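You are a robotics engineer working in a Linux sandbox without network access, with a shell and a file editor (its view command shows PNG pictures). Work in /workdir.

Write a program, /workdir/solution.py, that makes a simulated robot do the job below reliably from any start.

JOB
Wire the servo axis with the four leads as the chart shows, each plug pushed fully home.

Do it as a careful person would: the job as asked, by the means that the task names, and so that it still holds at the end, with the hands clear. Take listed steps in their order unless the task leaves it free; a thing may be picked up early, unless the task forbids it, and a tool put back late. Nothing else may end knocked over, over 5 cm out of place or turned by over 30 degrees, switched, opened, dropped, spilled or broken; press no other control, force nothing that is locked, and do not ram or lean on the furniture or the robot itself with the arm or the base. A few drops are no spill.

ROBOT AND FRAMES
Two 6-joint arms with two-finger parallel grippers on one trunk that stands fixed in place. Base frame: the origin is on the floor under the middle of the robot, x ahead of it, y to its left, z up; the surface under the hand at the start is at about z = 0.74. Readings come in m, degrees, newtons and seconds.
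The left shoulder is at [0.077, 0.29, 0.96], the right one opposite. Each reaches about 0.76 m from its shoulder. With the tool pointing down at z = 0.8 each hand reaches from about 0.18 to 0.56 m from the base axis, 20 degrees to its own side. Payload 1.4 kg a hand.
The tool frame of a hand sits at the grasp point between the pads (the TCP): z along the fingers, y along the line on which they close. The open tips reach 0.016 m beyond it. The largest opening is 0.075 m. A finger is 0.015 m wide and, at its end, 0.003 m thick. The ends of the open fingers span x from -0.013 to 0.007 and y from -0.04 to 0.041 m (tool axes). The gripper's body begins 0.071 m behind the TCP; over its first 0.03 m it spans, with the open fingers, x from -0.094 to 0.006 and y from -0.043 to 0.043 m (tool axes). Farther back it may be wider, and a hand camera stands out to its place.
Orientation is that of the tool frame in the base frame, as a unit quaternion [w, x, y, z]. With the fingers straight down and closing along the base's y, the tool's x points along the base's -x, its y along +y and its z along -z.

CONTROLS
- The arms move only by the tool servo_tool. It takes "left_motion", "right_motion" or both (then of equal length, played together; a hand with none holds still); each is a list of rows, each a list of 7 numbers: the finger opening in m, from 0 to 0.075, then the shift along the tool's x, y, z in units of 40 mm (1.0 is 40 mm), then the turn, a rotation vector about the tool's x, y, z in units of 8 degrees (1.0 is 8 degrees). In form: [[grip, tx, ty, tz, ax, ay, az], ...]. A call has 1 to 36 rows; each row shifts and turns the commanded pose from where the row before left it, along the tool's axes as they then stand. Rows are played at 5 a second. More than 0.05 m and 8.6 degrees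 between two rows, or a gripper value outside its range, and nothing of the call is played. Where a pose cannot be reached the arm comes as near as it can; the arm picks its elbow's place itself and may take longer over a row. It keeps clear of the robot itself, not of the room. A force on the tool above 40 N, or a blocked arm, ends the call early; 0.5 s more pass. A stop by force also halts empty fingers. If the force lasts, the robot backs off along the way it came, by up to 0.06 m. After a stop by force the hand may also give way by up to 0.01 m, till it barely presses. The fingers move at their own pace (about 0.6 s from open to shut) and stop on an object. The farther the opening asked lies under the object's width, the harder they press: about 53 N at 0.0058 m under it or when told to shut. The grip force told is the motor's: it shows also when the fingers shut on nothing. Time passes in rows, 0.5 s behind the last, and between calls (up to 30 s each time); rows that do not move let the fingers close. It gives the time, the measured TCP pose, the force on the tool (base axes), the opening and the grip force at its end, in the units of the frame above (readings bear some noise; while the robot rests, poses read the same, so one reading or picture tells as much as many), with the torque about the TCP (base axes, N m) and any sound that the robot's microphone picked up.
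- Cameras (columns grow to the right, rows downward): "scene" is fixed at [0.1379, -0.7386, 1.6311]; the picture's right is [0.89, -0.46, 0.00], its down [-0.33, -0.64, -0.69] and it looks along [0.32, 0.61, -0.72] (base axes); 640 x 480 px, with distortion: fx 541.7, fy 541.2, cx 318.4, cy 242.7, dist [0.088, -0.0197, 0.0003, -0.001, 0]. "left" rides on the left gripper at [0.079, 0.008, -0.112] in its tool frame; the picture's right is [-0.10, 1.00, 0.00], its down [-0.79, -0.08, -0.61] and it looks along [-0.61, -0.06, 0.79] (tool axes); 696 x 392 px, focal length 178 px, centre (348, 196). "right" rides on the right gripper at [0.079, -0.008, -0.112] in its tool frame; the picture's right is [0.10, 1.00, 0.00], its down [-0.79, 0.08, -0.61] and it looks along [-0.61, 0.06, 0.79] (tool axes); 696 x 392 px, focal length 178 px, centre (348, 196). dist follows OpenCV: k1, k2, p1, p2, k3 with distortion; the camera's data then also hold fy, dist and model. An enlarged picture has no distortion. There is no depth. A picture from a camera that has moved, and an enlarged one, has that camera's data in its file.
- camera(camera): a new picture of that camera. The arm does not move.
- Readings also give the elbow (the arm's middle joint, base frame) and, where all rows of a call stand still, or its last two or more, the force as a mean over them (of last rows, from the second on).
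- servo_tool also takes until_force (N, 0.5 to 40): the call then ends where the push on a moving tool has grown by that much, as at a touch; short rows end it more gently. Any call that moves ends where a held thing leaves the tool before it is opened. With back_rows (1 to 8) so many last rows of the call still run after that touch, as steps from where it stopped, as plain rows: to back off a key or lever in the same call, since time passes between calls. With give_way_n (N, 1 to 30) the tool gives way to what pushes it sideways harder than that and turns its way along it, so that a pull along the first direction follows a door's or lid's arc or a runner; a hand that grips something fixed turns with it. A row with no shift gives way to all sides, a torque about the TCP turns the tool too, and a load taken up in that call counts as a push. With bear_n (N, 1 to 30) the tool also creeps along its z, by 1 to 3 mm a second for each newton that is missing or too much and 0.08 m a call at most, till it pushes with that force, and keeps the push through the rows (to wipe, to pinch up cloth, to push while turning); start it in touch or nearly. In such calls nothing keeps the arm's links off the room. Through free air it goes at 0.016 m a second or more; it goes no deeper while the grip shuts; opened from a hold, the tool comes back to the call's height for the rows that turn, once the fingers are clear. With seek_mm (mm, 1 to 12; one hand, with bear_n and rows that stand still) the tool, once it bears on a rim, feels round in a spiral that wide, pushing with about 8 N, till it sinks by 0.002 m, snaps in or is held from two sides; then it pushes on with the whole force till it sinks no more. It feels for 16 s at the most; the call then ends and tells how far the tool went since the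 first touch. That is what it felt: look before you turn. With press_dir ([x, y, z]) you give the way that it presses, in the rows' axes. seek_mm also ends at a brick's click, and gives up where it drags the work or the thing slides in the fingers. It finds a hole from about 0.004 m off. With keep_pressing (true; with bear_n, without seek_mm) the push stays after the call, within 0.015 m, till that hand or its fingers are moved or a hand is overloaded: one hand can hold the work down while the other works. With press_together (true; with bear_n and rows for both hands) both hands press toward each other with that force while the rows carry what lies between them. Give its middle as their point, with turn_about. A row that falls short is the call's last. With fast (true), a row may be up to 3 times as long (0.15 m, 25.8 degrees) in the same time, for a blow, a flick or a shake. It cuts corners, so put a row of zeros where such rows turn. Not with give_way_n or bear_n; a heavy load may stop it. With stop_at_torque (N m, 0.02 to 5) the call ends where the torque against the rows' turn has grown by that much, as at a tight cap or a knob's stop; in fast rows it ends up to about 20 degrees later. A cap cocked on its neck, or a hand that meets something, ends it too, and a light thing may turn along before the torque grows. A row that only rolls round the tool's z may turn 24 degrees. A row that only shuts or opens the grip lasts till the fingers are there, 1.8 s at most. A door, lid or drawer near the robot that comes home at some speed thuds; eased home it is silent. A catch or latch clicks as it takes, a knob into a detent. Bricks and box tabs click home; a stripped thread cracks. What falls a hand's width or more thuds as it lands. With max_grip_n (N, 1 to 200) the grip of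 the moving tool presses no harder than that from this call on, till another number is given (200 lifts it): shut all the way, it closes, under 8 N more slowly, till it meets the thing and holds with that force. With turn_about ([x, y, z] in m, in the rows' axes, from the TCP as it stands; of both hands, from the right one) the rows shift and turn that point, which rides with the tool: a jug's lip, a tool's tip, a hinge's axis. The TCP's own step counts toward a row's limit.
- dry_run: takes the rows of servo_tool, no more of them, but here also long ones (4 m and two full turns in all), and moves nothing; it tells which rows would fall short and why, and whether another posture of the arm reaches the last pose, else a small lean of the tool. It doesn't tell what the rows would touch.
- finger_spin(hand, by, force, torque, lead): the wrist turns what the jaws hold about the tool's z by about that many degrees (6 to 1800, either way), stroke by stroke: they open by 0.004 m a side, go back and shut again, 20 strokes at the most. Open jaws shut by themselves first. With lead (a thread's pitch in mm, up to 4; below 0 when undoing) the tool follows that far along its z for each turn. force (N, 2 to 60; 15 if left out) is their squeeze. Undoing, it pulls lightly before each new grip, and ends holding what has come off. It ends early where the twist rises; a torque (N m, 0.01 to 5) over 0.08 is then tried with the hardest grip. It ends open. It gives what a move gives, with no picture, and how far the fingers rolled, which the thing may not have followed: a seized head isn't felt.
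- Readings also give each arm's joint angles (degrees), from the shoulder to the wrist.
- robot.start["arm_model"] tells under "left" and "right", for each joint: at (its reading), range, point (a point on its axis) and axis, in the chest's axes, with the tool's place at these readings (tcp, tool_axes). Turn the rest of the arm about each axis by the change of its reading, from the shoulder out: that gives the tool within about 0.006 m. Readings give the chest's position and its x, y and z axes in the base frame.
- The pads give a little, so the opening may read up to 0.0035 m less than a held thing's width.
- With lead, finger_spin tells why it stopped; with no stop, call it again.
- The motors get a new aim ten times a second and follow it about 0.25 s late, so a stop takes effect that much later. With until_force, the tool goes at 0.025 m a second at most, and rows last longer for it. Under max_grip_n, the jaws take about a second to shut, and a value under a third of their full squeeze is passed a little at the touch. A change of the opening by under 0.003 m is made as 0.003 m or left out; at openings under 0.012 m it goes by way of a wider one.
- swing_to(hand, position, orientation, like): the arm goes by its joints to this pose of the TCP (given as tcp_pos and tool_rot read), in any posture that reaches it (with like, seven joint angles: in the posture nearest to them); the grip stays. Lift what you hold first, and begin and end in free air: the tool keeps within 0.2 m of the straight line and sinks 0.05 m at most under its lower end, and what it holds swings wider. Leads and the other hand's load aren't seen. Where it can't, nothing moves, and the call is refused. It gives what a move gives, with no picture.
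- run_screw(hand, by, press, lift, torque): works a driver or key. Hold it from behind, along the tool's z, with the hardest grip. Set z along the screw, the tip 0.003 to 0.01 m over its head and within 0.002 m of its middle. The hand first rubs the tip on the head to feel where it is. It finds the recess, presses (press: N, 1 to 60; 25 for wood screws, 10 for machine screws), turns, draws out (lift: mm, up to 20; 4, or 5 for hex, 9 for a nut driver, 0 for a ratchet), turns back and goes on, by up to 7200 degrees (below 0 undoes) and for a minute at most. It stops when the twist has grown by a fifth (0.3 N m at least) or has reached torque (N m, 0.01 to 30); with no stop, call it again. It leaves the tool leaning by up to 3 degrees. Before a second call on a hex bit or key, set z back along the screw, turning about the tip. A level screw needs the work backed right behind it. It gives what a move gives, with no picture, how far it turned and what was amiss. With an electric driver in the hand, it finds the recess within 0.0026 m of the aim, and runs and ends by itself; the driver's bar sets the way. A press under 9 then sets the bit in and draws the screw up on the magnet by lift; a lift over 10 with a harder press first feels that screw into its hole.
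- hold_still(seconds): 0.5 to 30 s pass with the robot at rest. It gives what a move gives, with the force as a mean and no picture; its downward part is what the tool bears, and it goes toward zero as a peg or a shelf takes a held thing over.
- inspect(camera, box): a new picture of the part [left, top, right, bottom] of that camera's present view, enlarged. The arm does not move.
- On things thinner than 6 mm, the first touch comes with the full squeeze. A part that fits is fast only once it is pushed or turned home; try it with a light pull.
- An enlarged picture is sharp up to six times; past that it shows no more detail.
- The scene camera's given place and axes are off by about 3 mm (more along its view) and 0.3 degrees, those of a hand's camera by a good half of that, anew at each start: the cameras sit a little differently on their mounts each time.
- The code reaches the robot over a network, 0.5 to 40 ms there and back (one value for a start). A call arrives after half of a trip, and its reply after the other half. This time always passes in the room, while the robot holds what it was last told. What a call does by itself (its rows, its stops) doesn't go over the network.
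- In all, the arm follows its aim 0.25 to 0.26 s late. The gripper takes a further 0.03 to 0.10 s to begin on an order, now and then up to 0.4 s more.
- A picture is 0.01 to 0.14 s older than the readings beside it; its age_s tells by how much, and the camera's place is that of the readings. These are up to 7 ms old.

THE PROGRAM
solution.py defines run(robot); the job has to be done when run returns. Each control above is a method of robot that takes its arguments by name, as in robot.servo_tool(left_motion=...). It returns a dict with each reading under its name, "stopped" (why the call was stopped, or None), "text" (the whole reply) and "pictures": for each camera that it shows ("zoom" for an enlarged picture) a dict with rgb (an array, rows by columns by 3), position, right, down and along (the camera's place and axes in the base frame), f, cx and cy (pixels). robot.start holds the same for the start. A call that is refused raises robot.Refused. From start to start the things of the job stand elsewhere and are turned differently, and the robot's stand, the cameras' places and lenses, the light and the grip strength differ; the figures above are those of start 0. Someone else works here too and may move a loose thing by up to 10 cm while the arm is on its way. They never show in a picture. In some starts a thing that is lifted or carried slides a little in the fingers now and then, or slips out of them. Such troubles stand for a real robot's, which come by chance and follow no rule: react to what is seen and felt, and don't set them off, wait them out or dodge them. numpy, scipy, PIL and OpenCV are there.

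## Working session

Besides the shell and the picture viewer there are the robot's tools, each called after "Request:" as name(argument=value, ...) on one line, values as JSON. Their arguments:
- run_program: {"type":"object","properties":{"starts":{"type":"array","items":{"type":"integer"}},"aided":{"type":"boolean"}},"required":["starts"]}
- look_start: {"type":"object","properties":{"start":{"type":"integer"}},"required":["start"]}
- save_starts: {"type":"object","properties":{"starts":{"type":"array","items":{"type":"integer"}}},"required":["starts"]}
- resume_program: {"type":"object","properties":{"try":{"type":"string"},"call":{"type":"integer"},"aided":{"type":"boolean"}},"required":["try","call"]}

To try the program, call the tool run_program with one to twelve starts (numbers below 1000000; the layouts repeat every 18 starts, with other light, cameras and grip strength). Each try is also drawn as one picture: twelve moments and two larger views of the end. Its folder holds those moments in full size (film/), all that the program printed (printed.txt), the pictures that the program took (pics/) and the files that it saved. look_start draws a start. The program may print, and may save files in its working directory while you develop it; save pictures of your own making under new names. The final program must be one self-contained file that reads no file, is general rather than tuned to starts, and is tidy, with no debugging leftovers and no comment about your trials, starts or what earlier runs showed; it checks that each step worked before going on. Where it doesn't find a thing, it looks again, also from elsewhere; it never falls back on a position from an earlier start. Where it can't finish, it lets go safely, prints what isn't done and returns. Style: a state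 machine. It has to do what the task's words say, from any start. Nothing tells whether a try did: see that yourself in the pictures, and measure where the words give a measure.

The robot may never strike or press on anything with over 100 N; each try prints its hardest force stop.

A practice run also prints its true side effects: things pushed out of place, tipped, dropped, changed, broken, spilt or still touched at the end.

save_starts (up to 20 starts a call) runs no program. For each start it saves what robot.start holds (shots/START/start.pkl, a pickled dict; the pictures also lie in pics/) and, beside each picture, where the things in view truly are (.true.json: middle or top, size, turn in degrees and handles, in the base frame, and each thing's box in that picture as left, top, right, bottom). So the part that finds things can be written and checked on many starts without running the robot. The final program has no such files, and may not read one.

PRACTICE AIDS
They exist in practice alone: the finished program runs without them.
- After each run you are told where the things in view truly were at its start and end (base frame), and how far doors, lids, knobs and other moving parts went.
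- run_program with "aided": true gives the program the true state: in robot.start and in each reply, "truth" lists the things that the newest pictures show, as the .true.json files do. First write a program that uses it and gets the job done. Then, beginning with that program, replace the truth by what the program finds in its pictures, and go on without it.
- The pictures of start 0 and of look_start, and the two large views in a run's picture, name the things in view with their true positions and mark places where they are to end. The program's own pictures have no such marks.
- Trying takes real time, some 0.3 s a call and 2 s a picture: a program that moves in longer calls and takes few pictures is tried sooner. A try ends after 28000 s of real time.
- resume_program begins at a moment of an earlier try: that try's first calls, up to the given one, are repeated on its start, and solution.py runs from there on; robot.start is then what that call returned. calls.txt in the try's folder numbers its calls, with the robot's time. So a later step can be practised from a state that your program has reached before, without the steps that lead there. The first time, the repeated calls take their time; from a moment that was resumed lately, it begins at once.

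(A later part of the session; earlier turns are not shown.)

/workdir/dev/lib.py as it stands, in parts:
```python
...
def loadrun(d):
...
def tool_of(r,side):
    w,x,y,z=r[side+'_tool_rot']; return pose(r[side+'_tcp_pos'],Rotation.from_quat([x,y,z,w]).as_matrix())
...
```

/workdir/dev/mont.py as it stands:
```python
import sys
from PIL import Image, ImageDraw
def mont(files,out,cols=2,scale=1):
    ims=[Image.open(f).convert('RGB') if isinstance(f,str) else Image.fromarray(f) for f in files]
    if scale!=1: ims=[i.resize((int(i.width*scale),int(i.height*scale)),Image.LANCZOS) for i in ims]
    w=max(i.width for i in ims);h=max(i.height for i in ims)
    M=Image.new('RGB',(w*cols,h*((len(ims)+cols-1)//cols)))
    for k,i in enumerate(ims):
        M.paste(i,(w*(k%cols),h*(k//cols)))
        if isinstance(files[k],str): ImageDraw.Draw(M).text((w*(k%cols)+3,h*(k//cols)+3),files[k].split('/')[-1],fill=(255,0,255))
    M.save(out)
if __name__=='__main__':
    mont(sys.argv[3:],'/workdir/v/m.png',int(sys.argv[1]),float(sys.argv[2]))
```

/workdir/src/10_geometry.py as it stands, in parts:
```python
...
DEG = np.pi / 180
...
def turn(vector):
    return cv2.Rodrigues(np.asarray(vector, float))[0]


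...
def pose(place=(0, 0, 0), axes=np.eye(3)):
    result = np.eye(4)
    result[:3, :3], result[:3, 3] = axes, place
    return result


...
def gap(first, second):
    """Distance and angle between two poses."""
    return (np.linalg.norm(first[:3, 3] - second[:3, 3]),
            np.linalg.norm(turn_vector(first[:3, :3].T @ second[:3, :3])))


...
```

```bash
cd /workdir && python3 - <<'E'
exec(open('/workdir/dev/lib.py').read())
for st in (0,4):
  s,log=loadrun(f'/workdir/runs/018_start{st}')
  cmd={a:tool_of(s,a) for a in('left','right')}
  for i,e in enumerate(log):
    for a in cmd:
        if a+'_motion' in e['args']:
            for r in e['args'][a+'_motion']: cmd[a]=cmd[a]@pose(np.array(r[1:4])*.04,turn(np.array(r[4:])*8*DEG))
            T=tool_of(e['readings'],a);d,an=gap(T,cmd[a])
            ex=[l for l in e['out']['text'].split('\n') if not l.startswith(('left_','right_','chest','time','right joints','left joints','stops so'))]
            if d>.006 or ex: print(st,i,a,e['readings']['time'],len(e['args'][a+'_motion']),f'{d*1000:.0f}mm {an/DEG:.1f}',T[:3,3],cmd[a][:3,3],e['readings'][a+'_joint angles'],str(ex)[:260])
            if e['out']['stopped']: cmd[a]=T
  print(sum('seen' in e for e in log))
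E
ls runs | tail -3
```

```text
0 6 left 15.1 28 40mm 82.2 [0.23 0.18 0.87] [0.26 0.22 0.88] [37.5, -22.7, 0.0, 148.6, 30.1, 93.7, -2.1] ["left hand out of reach, approached as far as the arm can: row 11 (row 11: the arm would meet the robot's body; short by 0.001 m and 4.0 degrees)"]
0 8 left 20.4 22 227mm 82.1 [0.25 0.04 0.92] [0.39 0.21 0.95] [48.3, 30.0, 0.0, 82.2, 82.6, 64.7, -62.6] []
0 10 left 22.2 14 264mm 93.3 [0.13 0.   0.88] [ 0.37 -0.11  0.88] [72.7, 17.1, 0.0, 106.9, 53.9, 73.1, -31.6] ["left hand out of reach, approached as far as the arm can: row 6 (row 6: the arm would meet the robot's body; short by 0.004 m and 0.0 degrees)"]
0 12 left 23.6 20 207mm 111.9 [ 0.16 -0.    0.87] [0.31 0.13 0.81] [66.3, 18.8, 0.0, 108.1, 49.3, 71.2, -33.9] ["left hand out of reach, approached as far as the arm can: row 4 (row 4: the arm would meet the robot's body; short by 0.004 m and 1.0 degrees)"]
0 14 left 24.4 16 230mm 177.4 [ 0.16 -0.    0.87] [0.37 0.09 0.85] [66.3, 18.8, 0.0, 108.1, 49.3, 71.2, -33.8] ["left hand out of reach, approached as far as the arm can: row 1 (row 1: the arm would meet the robot's body; short by 0.008 m and 5.0 degrees)"]
0 16 left 28.4 32 403mm 128.4 [ 0.18 -0.07  0.94] [0.39 0.27 0.91] [71.9, 35.9, 0.0, 66.6, 87.6, 73.8, -93.5] ['left hand out of reach, approached as far as the arm can: row 17 (row 17: joint 4 at its end (1 is at the shoulder); short by 0.004 m and 2.0 degrees)']
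0 18 left 30.0 16 285mm 124.1 [ 0.15 -0.06  0.88] [0.39 0.11 0.86] [76.1, 22.7, 0.0, 99.7, 57.7, 77.1, -99.0] ["left hand out of reach, approached as far as the arm can: row 5 (row 5: the arm would meet the robot's body; short by 0.008 m and 2.0 degrees)"]
0 20 left 30.8 22 215mm 117.1 [ 0.15 -0.06  0.88] [ 0.36 -0.01  0.93] [76.2, 22.7, 0.0, 99.6, 57.7, 77.1, -99.0] ["left hand out of reach, approached as far as the arm can: row 1 (row 1: the arm would meet the robot's body; short by 0.01 m and 2.0 degrees)"]
0 22 left 31.6 9 178mm 105.6 [ 0.15 -0.06  0.88] [0.29 0.06 0.9 ] [76.2, 22.7, 0.0, 99.7, 57.7, 77.1, -99.0] ["left hand out of reach, approached as far as the arm can: row 1 (row 1: the arm would meet the robot's body; short by 0.013 m and 2.0 degrees)"]
0 24 left 32.5 9 177mm 136.7 [ 0.15 -0.05  0.88] [0.31 0.02 0.93] [76.0, 21.9, 0.0, 100.7, 56.9, 76.9, -98.9] ["left hand out of reach, approached as far as the arm can: row 1 (row 1: the arm would meet the robot's body; short by 0.004 m and 4.0 degrees)"]
0 26 left 33.3 11 338mm 161.8 [ 0.15 -0.05  0.88] [0.31 0.24 0.86] [76.1, 21.8, 0.0, 100.7, 56.9, 76.9, -98.9] ["left hand out of reach, approached as far as the arm can: row 1 (row 1: the arm would meet the robot's body; short by 0.028 m and 6.0 degrees)"]
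0 28 left 34.1 21 291mm 93.0 [ 0.15 -0.05  0.88] [0.38 0.13 0.85] [76.1, 21.8, 0.0, 100.7, 56.9, 76.9, -98.9] ["left hand out of reach, approached as far as the arm can: row 1 (row 1: the arm would meet the robot's body; short by 0.006 m and 6.0 degrees)"]
0 30 left 37.7 15 331mm 92.6 [ 0.09 -0.07  0.95] [0.37 0.12 0.94] [94.5, 29.2, 0.0, 77.7, 72.3, 105.7, -22.3] []
0 32 left 38.9 10 346mm 99.5 [ 0.06 -0.08  0.94] [ 0.4  -0.02  0.98] [97.5, 35.4, 0.0, 69.9, 75.4, 104.1, -15.9] ["left hand out of reach, approached as far as the arm can: row 3 (row 3: the arm would meet the robot's body; short by 0.009 m and 1.0 degrees)", 'the left forearm leant on something, up to 5 N']
0 34 left 41.5 10 285mm 99.8 [ 0.12 -0.07  0.93] [0.39 0.02 0.93] [96.2, 40.8, 0.0, 70.4, 83.4, 113.7, -48.6] []
0 36 left 42.7 10 267mm 102.8 [ 0.12 -0.07  0.9 ] [ 0.38 -0.09  0.85] [97.5, 37.3, 0.0, 83.2, 69.4, 117.0, -49.3] ["left hand out of reach, approached as far as the arm can: row 2 (row 2: the arm would meet the robot's body; short by 0.005 m and 1.0 degrees)", 'the left forearm leant on something, up to 4 N']
0 38 left 44.1 11 208mm 117.6 [ 0.11 -0.08  0.95] [0.3  0.01 0.94] [95.5, 41.7, 0.0, 62.1, 87.5, 112.0, -44.2] ['left hand out of reach, approached as far as the arm can: row 4 (row 4: joint 4 at its end (1 is at the shoulder); short by 0.016 m and 3.0 degrees)']
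0 40 left 45.0 20 362mm 70.8 [ 0.12 -0.08  0.95] [0.34 0.2  0.91] [94.8, 42.1, 0.0, 61.4, 87.6, 112.3, -46.0] ['left hand out of reach, approached as far as the arm can: row 1 (row 1: joint 4 at its end (1 is at the shoulder); short by 0.008 m and 2.0 degrees)']
0 42 left 45.8 33 271mm 170.0 [ 0.12 -0.08  0.95] [ 0.39 -0.04  0.94] [94.9, 42.6, 0.0, 61.4, 87.5, 112.7, -44.3] ['left hand out of reach, approached as far as the arm can: row 1 (row 1: joint 4 at its end (1 is at the shoulder); short by 0.003 m and 2.0 degrees)']
0 44 left 46.8 34 391mm 90.6 [ 0.13 -0.09  0.94] [0.34 0.22 0.84] [94.7, 44.7, 0.0, 59.7, 87.9, 114.4, -46.4] ["left hand out of reach, approached as far as the arm can: row 2 (row 2: the arm would meet the robot's body; short by 0.012 m and 4.0 degrees)", 'the left forearm leant on something, up to 9 N']
0 46 left 47.6 20 311mm 133.9 [ 0.13 -0.09  0.94] [0.35 0.09 0.82] [94.6, 44.7, 0.0, 59.7, 87.9, 114.4, -46.4] ["left hand out of reach, approached as far as the arm can: row 1 (row 1: the arm would meet the robot's body; short by 0.006 m and 3.0 degrees)"]
0 48 left 48.6 8 352mm 158.4 [ 0.13 -0.1   0.95] [0.3  0.2  0.85] [94.9, 44.7, 0.0, 58.2, 87.3, 117.2, -43.5] ['left hand out of reach, approached as far as the arm can: row 2 (row 2: joint 4 at its end (1 is at the shoulder); short by 0.02 m and 5.0 degrees)']
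0 50 left 49.6 7 349mm 145.2 [ 0.13 -0.09  0.95] [0.36 0.15 0.89] [95.0, 44.8, 0.0, 58.4, 87.6, 117.3, -43.2] ['left hand out of reach, approached as far as the arm can: row 1 (row 1: joint 4 at its end (1 is at the shoulder); short by 0.011 m and 3.0 degrees)', 'the left forearm leant on something, up to 5 N']
0 52 left 51.6 7 324mm 145.6 [ 0.09 -0.06  0.92] [0.37 0.1  0.9 ] [95.5, 37.4, 0.0, 72.6, 85.4, 99.1, -69.5] []
0 54 left 52.9 17 267mm 101.6 [ 0.09 -0.05  0.92] [0.34 0.05 0.94] [97.4, 37.5, 0.0, 74.2, 85.8, 102.3, -70.2] ["left hand out of reach, approached as far as the arm can: row 3 (row 3: the arm would meet the robot's body; short by 0.004 m and 3.0 degrees)"]
0 56 left 55.1 20 245mm 117.1 [ 0.12 -0.05  0.88] [0.3  0.12 0.84] [91.1, 21.3, 0.0, 105.2, 52.5, 100.1, -80.6] ["left hand out of reach, approached as far as the arm can: row 8 (row 8: the arm would meet the robot's body; short by 0.006 m and 2.0 degrees)"]
0 58 left 55.9 23 304mm 105.9 [ 0.12 -0.05  0.88] [0.33 0.18 0.91] [91.2, 21.4, 0.0, 105.2, 52.7, 100.1, -80.7] ["left hand out of reach, approached as far as the arm can: row 1 (row 1: the arm would meet the robot's body; short by 0.006 m and 5.0 degrees)"]
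0 60 left 58.1 26 330mm 146.9 [ 0.15 -0.02  0.9 ] [0.34 0.25 0.94] [95.8, 21.2, 0.0, 111.1, 47.4, 124.5, -56.6] ["left hand out of reach, approached as far as the arm can: row 8 (row 8: the arm would meet the robot's body; short by 0.005 m and 5.0 degrees)", 'the left forearm leant on something, up to 5 N']
0 62 left 58.9 10 206mm 122.1 [ 0.15 -0.02  0.9 ] [ 0.33 -0.14  0.9 ] [95.8, 21.2, 0.0, 111.1, 47.4, 124.5, -56.6] ["left hand out of reach, approached as far as the arm can: row 1 (row 1: the arm would meet the robot's body; short by 0.038 m and 6.0 degrees)"]
0 64 left 59.8 12 275mm 150.8 [ 0.15 -0.02  0.9 ] [0.29 0.2  0.97] [95.8, 21.2, 0.0, 111.1, 47.4, 124.5, -56.6] ["left hand out of reach, approached as far as the arm can: row 1 (row 1: the arm would meet the robot's body; short by 0.029 m and 0.0 degrees)"]
0 65 left 60.5 13 480mm 133.8 [ 0.15 -0.03  0.89] [0.43 0.35 0.95] [96.0, 24.8, 0.0, 107.6, 48.5, 125.7, -51.3] ["left hand out of reach, approached as far as the arm can: row 1 (row 1: the arm would meet the robot's body; short by 0.006 m and 2.0 degrees)"]
0 67 left 62.7 8 612mm 133.6 [ 0.19 -0.2   0.99] [0.25 0.41 1.  ] [89.5, 46.5, 0.0, 48.2, 78.8, 121.3, -111.0] []
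0 68 right 63.7 10 316mm 52.8 [ 0.27 -0.38  0.99] [ 0.33 -0.08  0.93] [-23.2, -5.6, 0.0, 105.9, 74.7, 88.7, 2.6] ['right hand out of reach, approached as far as the arm can: row 2 (row 2: the arm would meet the other arm; short by 0.038 m and 7.0 degrees)']
0 70 right 65.3 11 311mm 93.9 [ 0.27 -0.38  0.99] [ 0.29 -0.1   0.86] [-23.2, -5.6, 0.0, 105.9, 74.7, 88.7, 2.6] ['right hand out of reach, approached as far as the arm can: row 1 (row 1: the arm would meet the other arm; short by 0.009 m and 5.0 degrees)']
0 72 right 68.5 27 275mm 37.3 [ 0.26 -0.36  0.99] [ 0.3  -0.12  0.86] [-28.0, 3.1, 0.0, 102.1, 87.7, 87.8, 47.0] ['right hand out of reach, approached as far as the arm can: row 12 (row 12: joint 4 at its end (1 is at the shoulder); short by 0.002 m and 5.0 degrees)']
0 74 right 69.8 27 415mm 149.2 [ 0.26 -0.36  0.99] [0.28 0.02 0.82] [-26.4, 3.2, 0.0, 102.0, 87.7, 87.4, 43.5] ['right hand out of reach, approached as far as the arm can: row 2 (row 2: joint 4 at its end (1 is at the shoulder); short by 0.008 m and 6.0 degrees)']
0 76 right 70.8 14 168mm 167.6 [ 0.25 -0.35  1.  ] [ 0.29 -0.22  0.9 ] [-26.6, 0.2, 0.0, 104.1, 87.7, 86.8, 42.5] ['right hand out of reach, approached as far as the arm can: row 1 (row 1: joint 4 at its end (1 is at the shoulder); short by 0.013 m and 1.0 degrees)']
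0 78 right 72.5 16 205mm 119.8 [ 0.23 -0.35  0.98] [ 0.36 -0.23  0.88] [-23.3, -5.6, 0.0, 110.4, 86.6, 96.5, 62.0] ['right hand out of reach, approached as far as the arm can: row 4 (row 4: the arm would meet the other arm; short by 0.006 m and 7.0 degrees)']
0 80 right 74.8 14 168mm 138.6 [ 0.26 -0.31  0.95] [ 0.28 -0.16  0.88] [-23.8, 16.9, 0.0, 107.1, 87.7, 77.3, 49.2] ['right hand out of reach, approached as far as the arm can: row 7 (row 7: joint 4 at its end (1 is at the shoulder); short by 0.007 m and 5.0 degrees)']
0 82 right 76.3 25 334mm 65.6 [ 0.27 -0.32  0.94] [0.3  0.01 0.92] [-24.3, 18.4, 0.0, 105.4, 87.7, 79.0, 59.2] ['right hand out of reach, approached as far as the arm can: row 3 (row 3: joint 4 at its end (1 is at the shoulder); short by 0.004 m and 2.0 degrees)']
0 84 right 77.7 28 147mm 120.7 [ 0.27 -0.33  0.94] [ 0.38 -0.24  0.93] [-25.9, 20.2, 0.0, 105.2, 87.8, 79.4, 54.4] ['right hand out of reach, approached as far as the arm can: row 2 (row 2: joint 4 at its end (1 is at the shoulder); short by 0.01 m and 4.0 degrees)']
0 86 right 79.7 14 220mm 135.2 [ 0.25 -0.32  0.9 ] [ 0.39 -0.15  0.87] [-21.0, 32.2, 0.0, 105.4, 87.8, 84.2, 49.4] ['right hand out of reach, approached as far as the arm can: row 5 (row 5: joint 4 at its end (1 is at the shoulder); short by 0.007 m and 4.0 degrees)']
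0 88 right 81.7 7 338mm 134.5 [ 0.34 -0.34  0.8 ] [ 0.37 -0.01  0.87] [-25.2, 43.9, 0.0, 101.4, 62.5, 73.5, 61.5] []
0 90 right 85.2 23 314mm 101.5 [ 0.34 -0.34  0.81] [ 0.38 -0.04  0.89] [-29.3, 54.4, 0.0, 91.0, 87.6, 67.3, 110.4] ['right hand out of reach, approached as far as the arm can: row 14 (row 14: joint 4 at its end (1 is at the shoulder); short by 0.003 m and 5.0 degrees)']
0 92 right 88.2 12 528mm 103.0 [ 0.54 -0.32  0.78] [0.35 0.17 0.88] [-5.9, 78.4, 0.0, 24.7, 88.6, 94.1, 87.2] []
0 94 right 91.6 14 287mm 102.0 [ 0.34 -0.33  0.86] [ 0.34 -0.05  0.92] [-27.8, 13.3, 0.0, 125.5, 46.9, 68.1, 87.2] []
0 96 right 94.8 13 410mm 101.9 [ 0.44 -0.33  0.78] [0.39 0.07 0.88] [-18.1, 56.5, 0.0, 77.1, 69.6, 72.6, 88.4] []
0 98 right 97.8 15 265mm 106.2 [ 0.21 -0.37  0.8 ] [ 0.41 -0.22  0.89] [-26.0, 27.9, 0.0, 125.3, 55.8, 101.0, 50.4] ["right hand out of reach, approached as far as the arm can: row 12 (row 12: the arm would meet the robot's body; short by 0.007 m and 1.0 degrees)"]
0 100 right 100.2 9 348mm 105.6 [ 0.32 -0.42  0.82] [ 0.42 -0.11  0.94] [-29.0, 44.1, 0.0, 90.6, 72.6, 96.2, 50.0] []
0 102 right 102.4 14 276mm 77.1 [ 0.21 -0.41  0.81] [ 0.41 -0.28  0.95] [-54.1, 39.5, 0.0, 114.2, 66.1, 80.5, 46.3] ["right hand out of reach, approached as far as the arm can: row 8 (row 8: the arm would meet the robot's body; short by 0.012 m and 6.0 degrees)"]
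0 104 right 104.5 13 314mm 79.1 [ 0.24 -0.37  0.79] [ 0.4  -0.11  0.83] [-33.7, 44.0, 0.0, 111.6, 68.1, 90.1, 72.6] ['stopped in row 8 (right hand): the force on the tool passed its limit at 42 N (the readings are from after the stop); the commanded pose is now the measured one']
0 108 right 121.9 13 88mm 42.9 [ 0.32 -0.29  0.93] [ 0.25 -0.25  0.89] [1.3, 3.8, 0.0, 110.7, 68.3, 101.5, 70.8] ['right hand out of reach, approached as far as the arm can: row 4 (row 4: the arm would meet the other arm; short by 0.01 m and 4.0 degrees)']
0 110 right 127.8 26 128mm 43.1 [ 0.41 -0.27  0.95] [ 0.32 -0.19  0.94] [-5.2, 1.0, 0.0, 113.7, 36.9, 63.7, -23.2] []
0 112 right 129.6 6 85mm 42.3 [ 0.37 -0.31  0.92] [ 0.31 -0.25  0.91] [-11.8, 16.6, 0.0, 101.0, 59.8, 67.9, -10.7] []
0 114 right 132.1 9 149mm 42.4 [ 0.46 -0.2   0.94] [ 0.34 -0.11  0.91] [-6.9, 27.9, 0.0, 95.5, 41.3, 33.2, 7.2] []
0 116 right 135.6 14 163mm 43.0 [ 0.43 -0.2   0.97] [ 0.31 -0.11  0.93] [1.3, 6.5, 0.0, 106.9, 40.3, 70.7, 58.2] []
0 118 right 138.0 20 176mm 90.6 [ 0.45 -0.18  0.95] [ 0.38 -0.06  0.84] [7.6, 28.6, 0.0, 78.5, 60.1, 69.4, 13.3] ['right hand out of reach, approached as far as the arm can: row 9 (row 9: the arm would meet the other arm; short by 0.003 m and 3.0 degrees)']
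0 120 right 138.8 22 421mm 53.8 [ 0.45 -0.18  0.95] [0.27 0.18 0.82] [7.5, 28.6, 0.0, 78.5, 60.1, 69.4, 13.3] ['right hand out of reach, approached as far as the arm can: row 1 (row 1: the arm would meet the other arm; short by 0.009 m and 4.0 degrees)']
0 122 right 140.7 19 249mm 50.7 [ 0.48 -0.28  0.89] [ 0.27 -0.16  0.87] [-3.7, 57.1, 0.0, 43.0, 87.6, 67.7, -22.3] ['right hand out of reach, approached as far as the arm can: row 6 (row 6: joint 4 at its end (1 is at the shoulder); short by 0.01 m and 2.0 degrees)']
0 124 right 141.6 7 315mm 74.9 [ 0.49 -0.28  0.89] [ 0.25 -0.07  0.86] [-2.9, 58.0, 0.0, 41.5, 87.9, 67.8, -23.5] ['right hand out of reach, approached as far as the arm can: row 1 (row 1: joint 4 at its end (1 is at the shoulder); short by 0.008 m and 2.0 degrees)']
0 126 right 142.6 29 348mm 75.4 [ 0.49 -0.27  0.89] [0.34 0.04 0.95] [-3.1, 58.9, 0.0, 39.6, 88.4, 68.1, -16.2] ['right hand out of reach, approached as far as the arm can: row 2 (row 2: joint 4 at its end (1 is at the shoulder); short by 0.005 m and 3.0 degrees)']
0 128 right 145.7 12 417mm 74.8 [ 0.39 -0.3   0.79] [0.3  0.1  0.84] [-13.7, 47.0, 0.0, 91.5, 62.1, 48.9, -67.3] []
0 130 right 147.3 13 187mm 62.8 [ 0.43 -0.31  0.91] [ 0.29 -0.2   0.97] [-12.9, 43.8, 0.0, 67.6, 87.9, 50.0, -67.4] ['right hand out of reach, approached as far as the arm can: row 5 (row 5: joint 4 at its end (1 is at the shoulder); short by 0.02 m and 2.0 degrees)']
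0 131 right 148.1 13 68mm 128.1 [ 0.44 -0.3   0.9 ] [ 0.43 -0.35  0.95] [-11.8, 46.3, 0.0, 64.1, 87.6, 51.0, -61.8] ['right hand out of reach, approached as far as the arm can: row 1 (row 1: joint 4 at its end (1 is at the shoulder); short by 0.007 m and 3.0 degrees)']
0 133 right 148.9 8 240mm 85.4 [ 0.44 -0.31  0.9 ] [ 0.25 -0.41  0.99] [-12.1, 47.4, 0.0, 62.6, 87.7, 50.9, -64.2] ['right hand out of reach, approached as far as the arm can: row 1 (row 1: joint 4 at its end (1 is at the shoulder); short by 0.02 m and 5.0 degrees)']
29
4 12 left 31.1 20 14mm 1.5 [0.32 0.12 0.82] [0.32 0.13 0.82] [43.3, 3.8, 0.0, 159.8, -32.3, 114.6, 30.8] ["left hand out of reach, approached as far as the arm can: row 19 (row 19: the arm would meet the robot's body; short by 0.014 m and 1.0 degrees)"]
4 14 left 35.0 16 14mm 1.3 [0.38 0.08 0.86] [0.38 0.09 0.85] [26.2, 19.6, 0.0, 114.3, 32.6, 84.4, 100.7] []
4 16 left 42.2 32 16mm 1.5 [0.42 0.26 0.92] [0.41 0.28 0.92] [-7.2, 10.2, 0.0, 113.0, 37.5, 51.3, -43.1] []
4 18 left 46.3 16 14mm 1.8 [0.4  0.09 0.86] [0.4  0.11 0.87] [39.3, 9.5, 0.0, 143.2, -27.4, 102.6, -30.0] []
4 20 left 51.5 22 13mm 1.1 [ 0.38 -0.03  0.93] [ 0.37 -0.02  0.93] [47.9, 43.3, 0.0, 54.4, 71.2, 90.3, -15.1] []
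4 22 left 56.3 19 15mm 1.4 [0.38 0.07 0.89] [0.37 0.09 0.89] [33.6, 30.0, 0.0, 86.7, 61.7, 99.2, 68.7] []
4 24 left 61.3 22 14mm 1.3 [0.31 0.04 0.9 ] [0.3  0.05 0.9 ] [45.7, 24.4, 0.0, 91.4, 59.4, 82.1, -27.7] []
4 26 left 67.5 28 13mm 1.6 [ 0.27 -0.01  0.86] [0.26 0.   0.86] [57.8, 9.9, 0.0, 125.6, 24.9, 108.6, 100.3] []
4 28 left 72.5 22 14mm 1.1 [0.32 0.   0.93] [0.32 0.01 0.94] [51.7, 8.5, 0.0, 109.8, 28.5, 99.8, 6.2] []
4 30 left 75.3 11 15mm 1.5 [0.33 0.24 0.87] [0.32 0.25 0.87] [10.3, -20.5, 0.0, 155.1, 3.4, 92.8, 31.5] []
4 32 left 79.6 18 14mm 1.1 [ 0.35 -0.13  0.9 ] [ 0.34 -0.11  0.9 ] [55.6, 37.4, 0.0, 74.3, 43.1, 101.4, 59.0] []
4 34 left 83.2 15 18mm 1.3 [0.39 0.1  0.95] [0.38 0.12 0.95] [27.9, 12.1, 0.0, 100.2, 42.9, 82.3, -2.6] []
4 36 left 85.8 10 14mm 1.1 [ 0.42 -0.03  0.98] [ 0.41 -0.02  0.98] [37.5, 34.3, 0.0, 63.0, 55.7, 78.5, 16.0] []
4 38 left 88.5 10 15mm 0.8 [0.41 0.01 0.93] [0.4  0.02 0.93] [38.3, 43.5, 0.0, 54.7, 71.5, 78.9, -22.2] []
4 40 left 91.1 10 15mm 1.3 [ 0.39 -0.11  0.86] [ 0.39 -0.1   0.85] [58.1, 48.7, 0.0, 68.0, 37.2, 113.4, -1.9] []
4 42 left 93.9 11 15mm 1.5 [ 0.32 -0.    0.95] [0.31 0.01 0.95] [48.8, 4.4, 0.0, 113.3, 24.3, 90.5, 8.7] []
4 44 left 98.5 20 18mm 0.8 [0.36 0.19 0.92] [0.35 0.2  0.91] [14.6, -6.1, 0.0, 128.4, 33.8, 65.6, -75.8] []
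4 46 left 105.8 33 14mm 1.4 [ 0.4  -0.06  0.95] [ 0.4  -0.04  0.95] [54.9, 42.5, 0.0, 56.8, 68.5, 129.7, 74.9] []
4 48 left 113.2 34 16mm 1.3 [0.36 0.21 0.84] [0.35 0.23 0.84] [-1.4, 0.9, 0.0, 152.8, -6.6, 42.6, -77.0] []
4 50 left 120.3 32 16mm 1.0 [0.43 0.13 0.97] [0.42 0.14 0.97] [16.4, 19.5, 0.0, 86.7, 58.3, 82.3, 67.3] []
4 52 left 125.3 22 14mm 1.2 [0.34 0.18 0.84] [0.33 0.19 0.84] [19.3, -6.5, 0.0, 162.8, -27.2, 76.2, -27.9] []
4 54 left 127.9 10 14mm 1.3 [0.37 0.08 0.83] [0.36 0.09 0.83] [32.8, 10.6, 0.0, 142.4, -20.2, 85.9, 7.3] []
4 56 left 130.2 8 16mm 1.4 [0.32 0.18 0.86] [0.31 0.2  0.86] [28.8, -15.6, 0.0, 153.3, 3.7, 105.6, 32.7] []
4 58 left 132.2 7 15mm 0.8 [0.38 0.14 0.89] [0.38 0.16 0.89] [21.4, 0.8, 0.0, 129.6, 12.5, 84.9, 15.3] []
4 60 left 137.2 22 15mm 1.5 [0.38 0.1  0.93] [0.37 0.12 0.93] [27.9, 17.7, 0.0, 95.1, 64.5, 96.6, 109.9] []
4 62 left 143.0 26 16mm 1.5 [0.39 0.09 0.91] [0.39 0.1  0.91] [28.1, -0.1, 0.0, 136.3, -8.9, 78.3, -5.4] []
4 64 left 145.7 10 16mm 1.3 [0.31 0.19 0.98] [0.3  0.2  0.98] [25.7, -7.6, 0.0, 111.0, 58.5, 97.6, 18.1] []
4 65 left 148.8 13 20mm 1.5 [0.45 0.34 0.95] [0.44 0.36 0.95] [-13.8, 33.6, 0.0, 67.9, 80.5, 85.8, 59.9] []
4 67 left 151.0 8 22mm 1.2 [0.27 0.41 1.01] [0.26 0.42 1.  ] [-26.4, 3.1, 0.0, 95.4, 81.6, 90.2, -2.5] []
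62
018_start0
018_start4
018_start9
```

```bash
cd /workdir && ls && ls src dev runs
```

```text
dev
pics
runs
shots
solution.py
src
start0
v
dev:
base.py
build.sh
cal0.py
cal1.py
cal2.py
cal3.py
cal4.py
cal5.py
cal6.py
cal7.py
devlog.py
e1.py
e10.py
e11.py
e12.py
e13.py
e14.py
e15.py
e2.py
e3.py
e4.py
e5.py
e6.py
e7.py
e8.py
e9.py
face_ba.pkl
face_ba2.pkl
face_poses.pkl
face_socks.pkl
lib.py
mont.py
reach.py
row.npy
t_disc.py
t_err.py
t_find.py
t_panel.py
t_panel2.py
t_plug0.py
t_stiff.py
t_stiff2.py

runs:
002_start11
003_start11
004_start11
005_start1
006_start0
006_start1
006_start2
006_start3
006_start4
006_start5
006_start6
006_start7
006_start8
007_start10
007_start11
007_start12
007_start13
007_start14
007_start15
007_start16
007_start17
007_start9
008_start0
009_start0
010_start0
011_start0
012_start0
013_start0
013_start4
013_start9
014_start0
015_start0
016_start0
017_start0
017_start13
017_start4
017_start9
018_start0
018_start4
018_start9

src:
10_geometry.py
20_view.py
30_panel.py
40_plug.py
50_arm.py
```

```bash
cd /workdir && cat src/10_geometry.py src/20_view.py
```

```text
import cv2
import numpy as np
from PIL import Image, ImageDraw, ImageFont
from scipy.optimize import least_squares
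from scipy.spatial import ConvexHull
from scipy.spatial.transform import Rotation

MM = 0.001
DEG = np.pi / 180
TABLE_Z = 0.74


# ---------------------------------------------------------------- geometry

def turn(vector):
    return cv2.Rodrigues(np.asarray(vector, float))[0]


def turn_vector(matrix):
    return Rotation.from_matrix(matrix[:3, :3]).as_rotvec()


def pose(place=(0, 0, 0), axes=np.eye(3)):
    result = np.eye(4)
    result[:3, :3], result[:3, 3] = axes, place
    return result


def inverse(frame):
    return pose(-frame[:3, :3].T @ frame[:3, 3], frame[:3, :3].T)


def rigid(frame):
    """The pose without the rounding errors that repeated products leave in its axes."""
    return pose(frame[:3, 3], turn(turn_vector(frame)))


def carry(frame, points):
    return np.asarray(points, float) @ frame[:3, :3].T + frame[:3, 3]


def level(heading, pitch=0.0, roll=0.0):
    """Axes with x along the heading, raised by pitch and rolled about itself."""
    return turn([0, 0, heading]) @ turn([0, -pitch, 0]) @ turn([roll, 0, 0])


def heading_of(frame):
    return np.arctan2(frame[1, 0], frame[0, 0])


def wrap(angle):
    return (angle + np.pi) % (2 * np.pi) - np.pi


def tool_axes(heading, tilt=0.0, lean=0.0):
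    """Fingers down, tilted toward the heading and leaning sideways; the camera is behind them."""
    return level(heading, 0, lean) @ turn([0, -tilt, 0]) @ np.diag([-1.0, 1.0, -1.0])


def gap(first, second):
    """Distance and angle between two poses."""
    return (np.linalg.norm(first[:3, 3] - second[:3, 3]),
            np.linalg.norm(turn_vector(first[:3, :3].T @ second[:3, :3])))


def blend(first, second, share):
    spin = turn_vector(first[:3, :3].T @ second[:3, :3])
    return pose(first[:3, 3] + share * (second[:3, 3] - first[:3, 3]), first[:3, :3] @ turn(share * spin))


def line(origin, *waypoints, pace):
    """Poses along straight lines through the waypoints, at most pace metres apart."""
    poses = []
    for target in waypoints:
        distance, angle = gap(origin, target)
        count = max(1, int(np.ceil(max(distance / pace, angle / min(7.5 * DEG, 5 * pace)))))
        poses += [blend(origin, target, (i + 1) / count) for i in range(count)]
        origin = target
    return poses


class Kinematics:
    """Forward and inverse kinematics of one arm. Joint angles are as the motors read them."""

    STIFFNESS = np.array([80, 80, 80, 10.5, 9, 10])

    def __init__(self, model, chest):
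        self.used = [i for i, (low, high) in enumerate(model["range"]) if high > low]
        self.zero = np.radians(model["at"])[self.used]
        self.low, self.high = np.radians(model["range"])[self.used].T
        self.points = carry(chest, model["point"])[self.used]
        axes = np.array(model["axis"])[self.used] @ chest[:3, :3].T
        self.axes = axes / np.linalg.norm(axes, axis=1, keepdims=True)
        tool = Rotation.from_matrix(np.array(model["tool_axes"]).T).as_matrix()
        self.tool = chest @ pose(model["tcp"], tool)
        self.offsets = np.zeros(len(self.used))

    def forward(self, angles):
        """The tool's true pose, and each joint's point and axis."""
        frame, points, axes = np.eye(4), [], []
        for point, axis, change in zip(self.points, self.axes, angles + self.offsets - self.zero):
            points.append(frame[:3, :3] @ point + frame[:3, 3])
            axes.append(frame[:3, :3] @ axis)
            spin = turn(axis * change)
            frame = frame @ pose(point - spin @ point, spin)
        return frame @ self.tool, np.array(points), np.array(axes)

    def shift(self, angles, change):
        """The motion of the tool that goes with that change of the joints."""
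        return self.forward(angles + change)[0] @ inverse(self.forward(angles)[0])

    def misreading(self, angles):
        """What turns a true pose of the tool into the one that the motors read."""
        return self.shift(angles, -self.offsets)

    def lead(self, angles, force, at):
        """How far the soft joints must be aimed ahead to press with that force at that point."""
        _, points, axes = self.forward(angles)
        return np.sum(axes * np.cross(at - points, force), axis=1) / self.STIFFNESS

    def solve(self, target, angles):
        """Joint angles for the tool pose, starting from the given ones, or None."""
        for _ in range(30):
            tool, points, axes = self.forward(angles)
            error = np.r_[target[:3, 3] - tool[:3, 3],
                          0.2 * cv2.Rodrigues(target[:3, :3] @ tool[:3, :3].T)[0].ravel()]
            if np.linalg.norm(error) < 0.3 * MM:
                return angles
            jacobian = np.c_[np.cross(axes, tool[:3, 3] - points), 0.2 * axes].T
            step = np.linalg.solve(jacobian.T @ jacobian + 1e-4 * np.eye(len(angles)), jacobian.T @ error)
            angles = np.clip(angles + step * min(1.0, 0.4 / np.abs(step).max()), self.low, self.high)
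        return None

    def margin(self, angles):
        """How far the posture is from the nearest joint stop or from a stretched elbow."""
        return min(np.min(angles - self.low), np.min(self.high - angles), angles[2] - 15 * DEG)


# ---------------------------------------------------------------- pictures and pose fitting

class View:
    """One undistorted picture. Poses of things in it are given in the camera's frame."""

    def __init__(self, picture, balance=np.ones(3)):
        self.rgb = picture["rgb"].astype(np.float32) * balance.astype(np.float32)
        self.f = picture["f"]
        self.centre = np.array([picture["cx"], picture["cy"]]) - 0.5
        self.size = np.array(self.rgb.shape[1::-1])
        axes = np.c_[picture["right"], picture["down"], picture["along"]]
        self.camera = pose(picture["position"], Rotation.from_matrix(axes).as_matrix())
        self.grey = cv2.cvtColor(self.rgb, cv2.COLOR_RGB2GRAY)

    def pixels(self, frame, points):
        seen = carry(frame, points)
        return self.f * seen[..., :2] / np.maximum(seen[..., 2:], 0.01) + self.centre

    def holds(self, pixels, border=0):
        return np.all((pixels >= border) & (pixels <= self.size - 1 - border), axis=-1)

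    def ray(self, pixel):
        flat = (np.asarray(pixel) - self.centre) / self.f
        return np.concatenate([flat, np.ones_like(flat[..., :1])], axis=-1)

    def on_level(self, pixels, height):
        """Where the pixels' rays meet the level plane at that height, in the base frame."""
        rays = self.ray(pixels) @ self.camera[:3, :3].T
        return self.camera[:3, 3] + rays * (height - self.camera[2, 3]) / np.minimum(rays[..., 2:], -0.02)


def sample(image, pixels):
    pixels = pixels.astype(np.float32)
    return cv2.remap(image, pixels[..., 0], pixels[..., 1], cv2.INTER_LINEAR, borderMode=cv2.BORDER_REPLICATE)


def peak_shift(before, at, after):
    """Where the parabola through three values peaks, from the middle one."""
    return np.clip(0.5 * (before - after) / np.minimum(before + after - 2 * at, -1e-9), -0.5, 0.5)


def fit_pose(view, frame, points, targets, normals, weights, scale, prior):
    """Move the frame till its points meet the targets along the normals; outliers count little.

    prior is (pose, six standard deviations along and about that pose's axes). Gives the frame
    and the points' misses in pixels.
    """
    expected, spread = rigid(prior[0]), prior[1]
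    offset = inverse(expected) @ frame
    drift = np.r_[offset[:3, 3], turn_vector(offset)]
    for _ in range(8):
        seen = carry(frame, points)
        miss = np.sum(normals * (view.pixels(frame, points) - targets), axis=1)
        slope = np.c_[normals, -np.sum(normals * seen[:, :2], axis=1) / seen[:, 2]]
        slope = slope * (view.f / seen[:, 2:]) @ expected[:3, :3]
        jacobian = np.c_[slope, np.cross(points @ turn(drift[3:]).T, slope)]
        trust = weights / (scale ** 2 + miss ** 2) / (1 + (miss / (3 * scale)) ** 2)
        drift -= np.linalg.solve(jacobian.T @ (jacobian * trust[:, None]) + np.diag(spread ** -2.0),
                                 jacobian.T @ (trust * miss) + drift / spread ** 2)
        frame = expected @ pose(drift[:3], turn(drift[3:]))
    return frame, np.sum(normals * (view.pixels(frame, points) - targets), axis=1)


def spread_of(millimetres, degrees):
    return np.r_[np.broadcast_to(millimetres, 3) * MM, np.broadcast_to(degrees, 3) * DEG]
```

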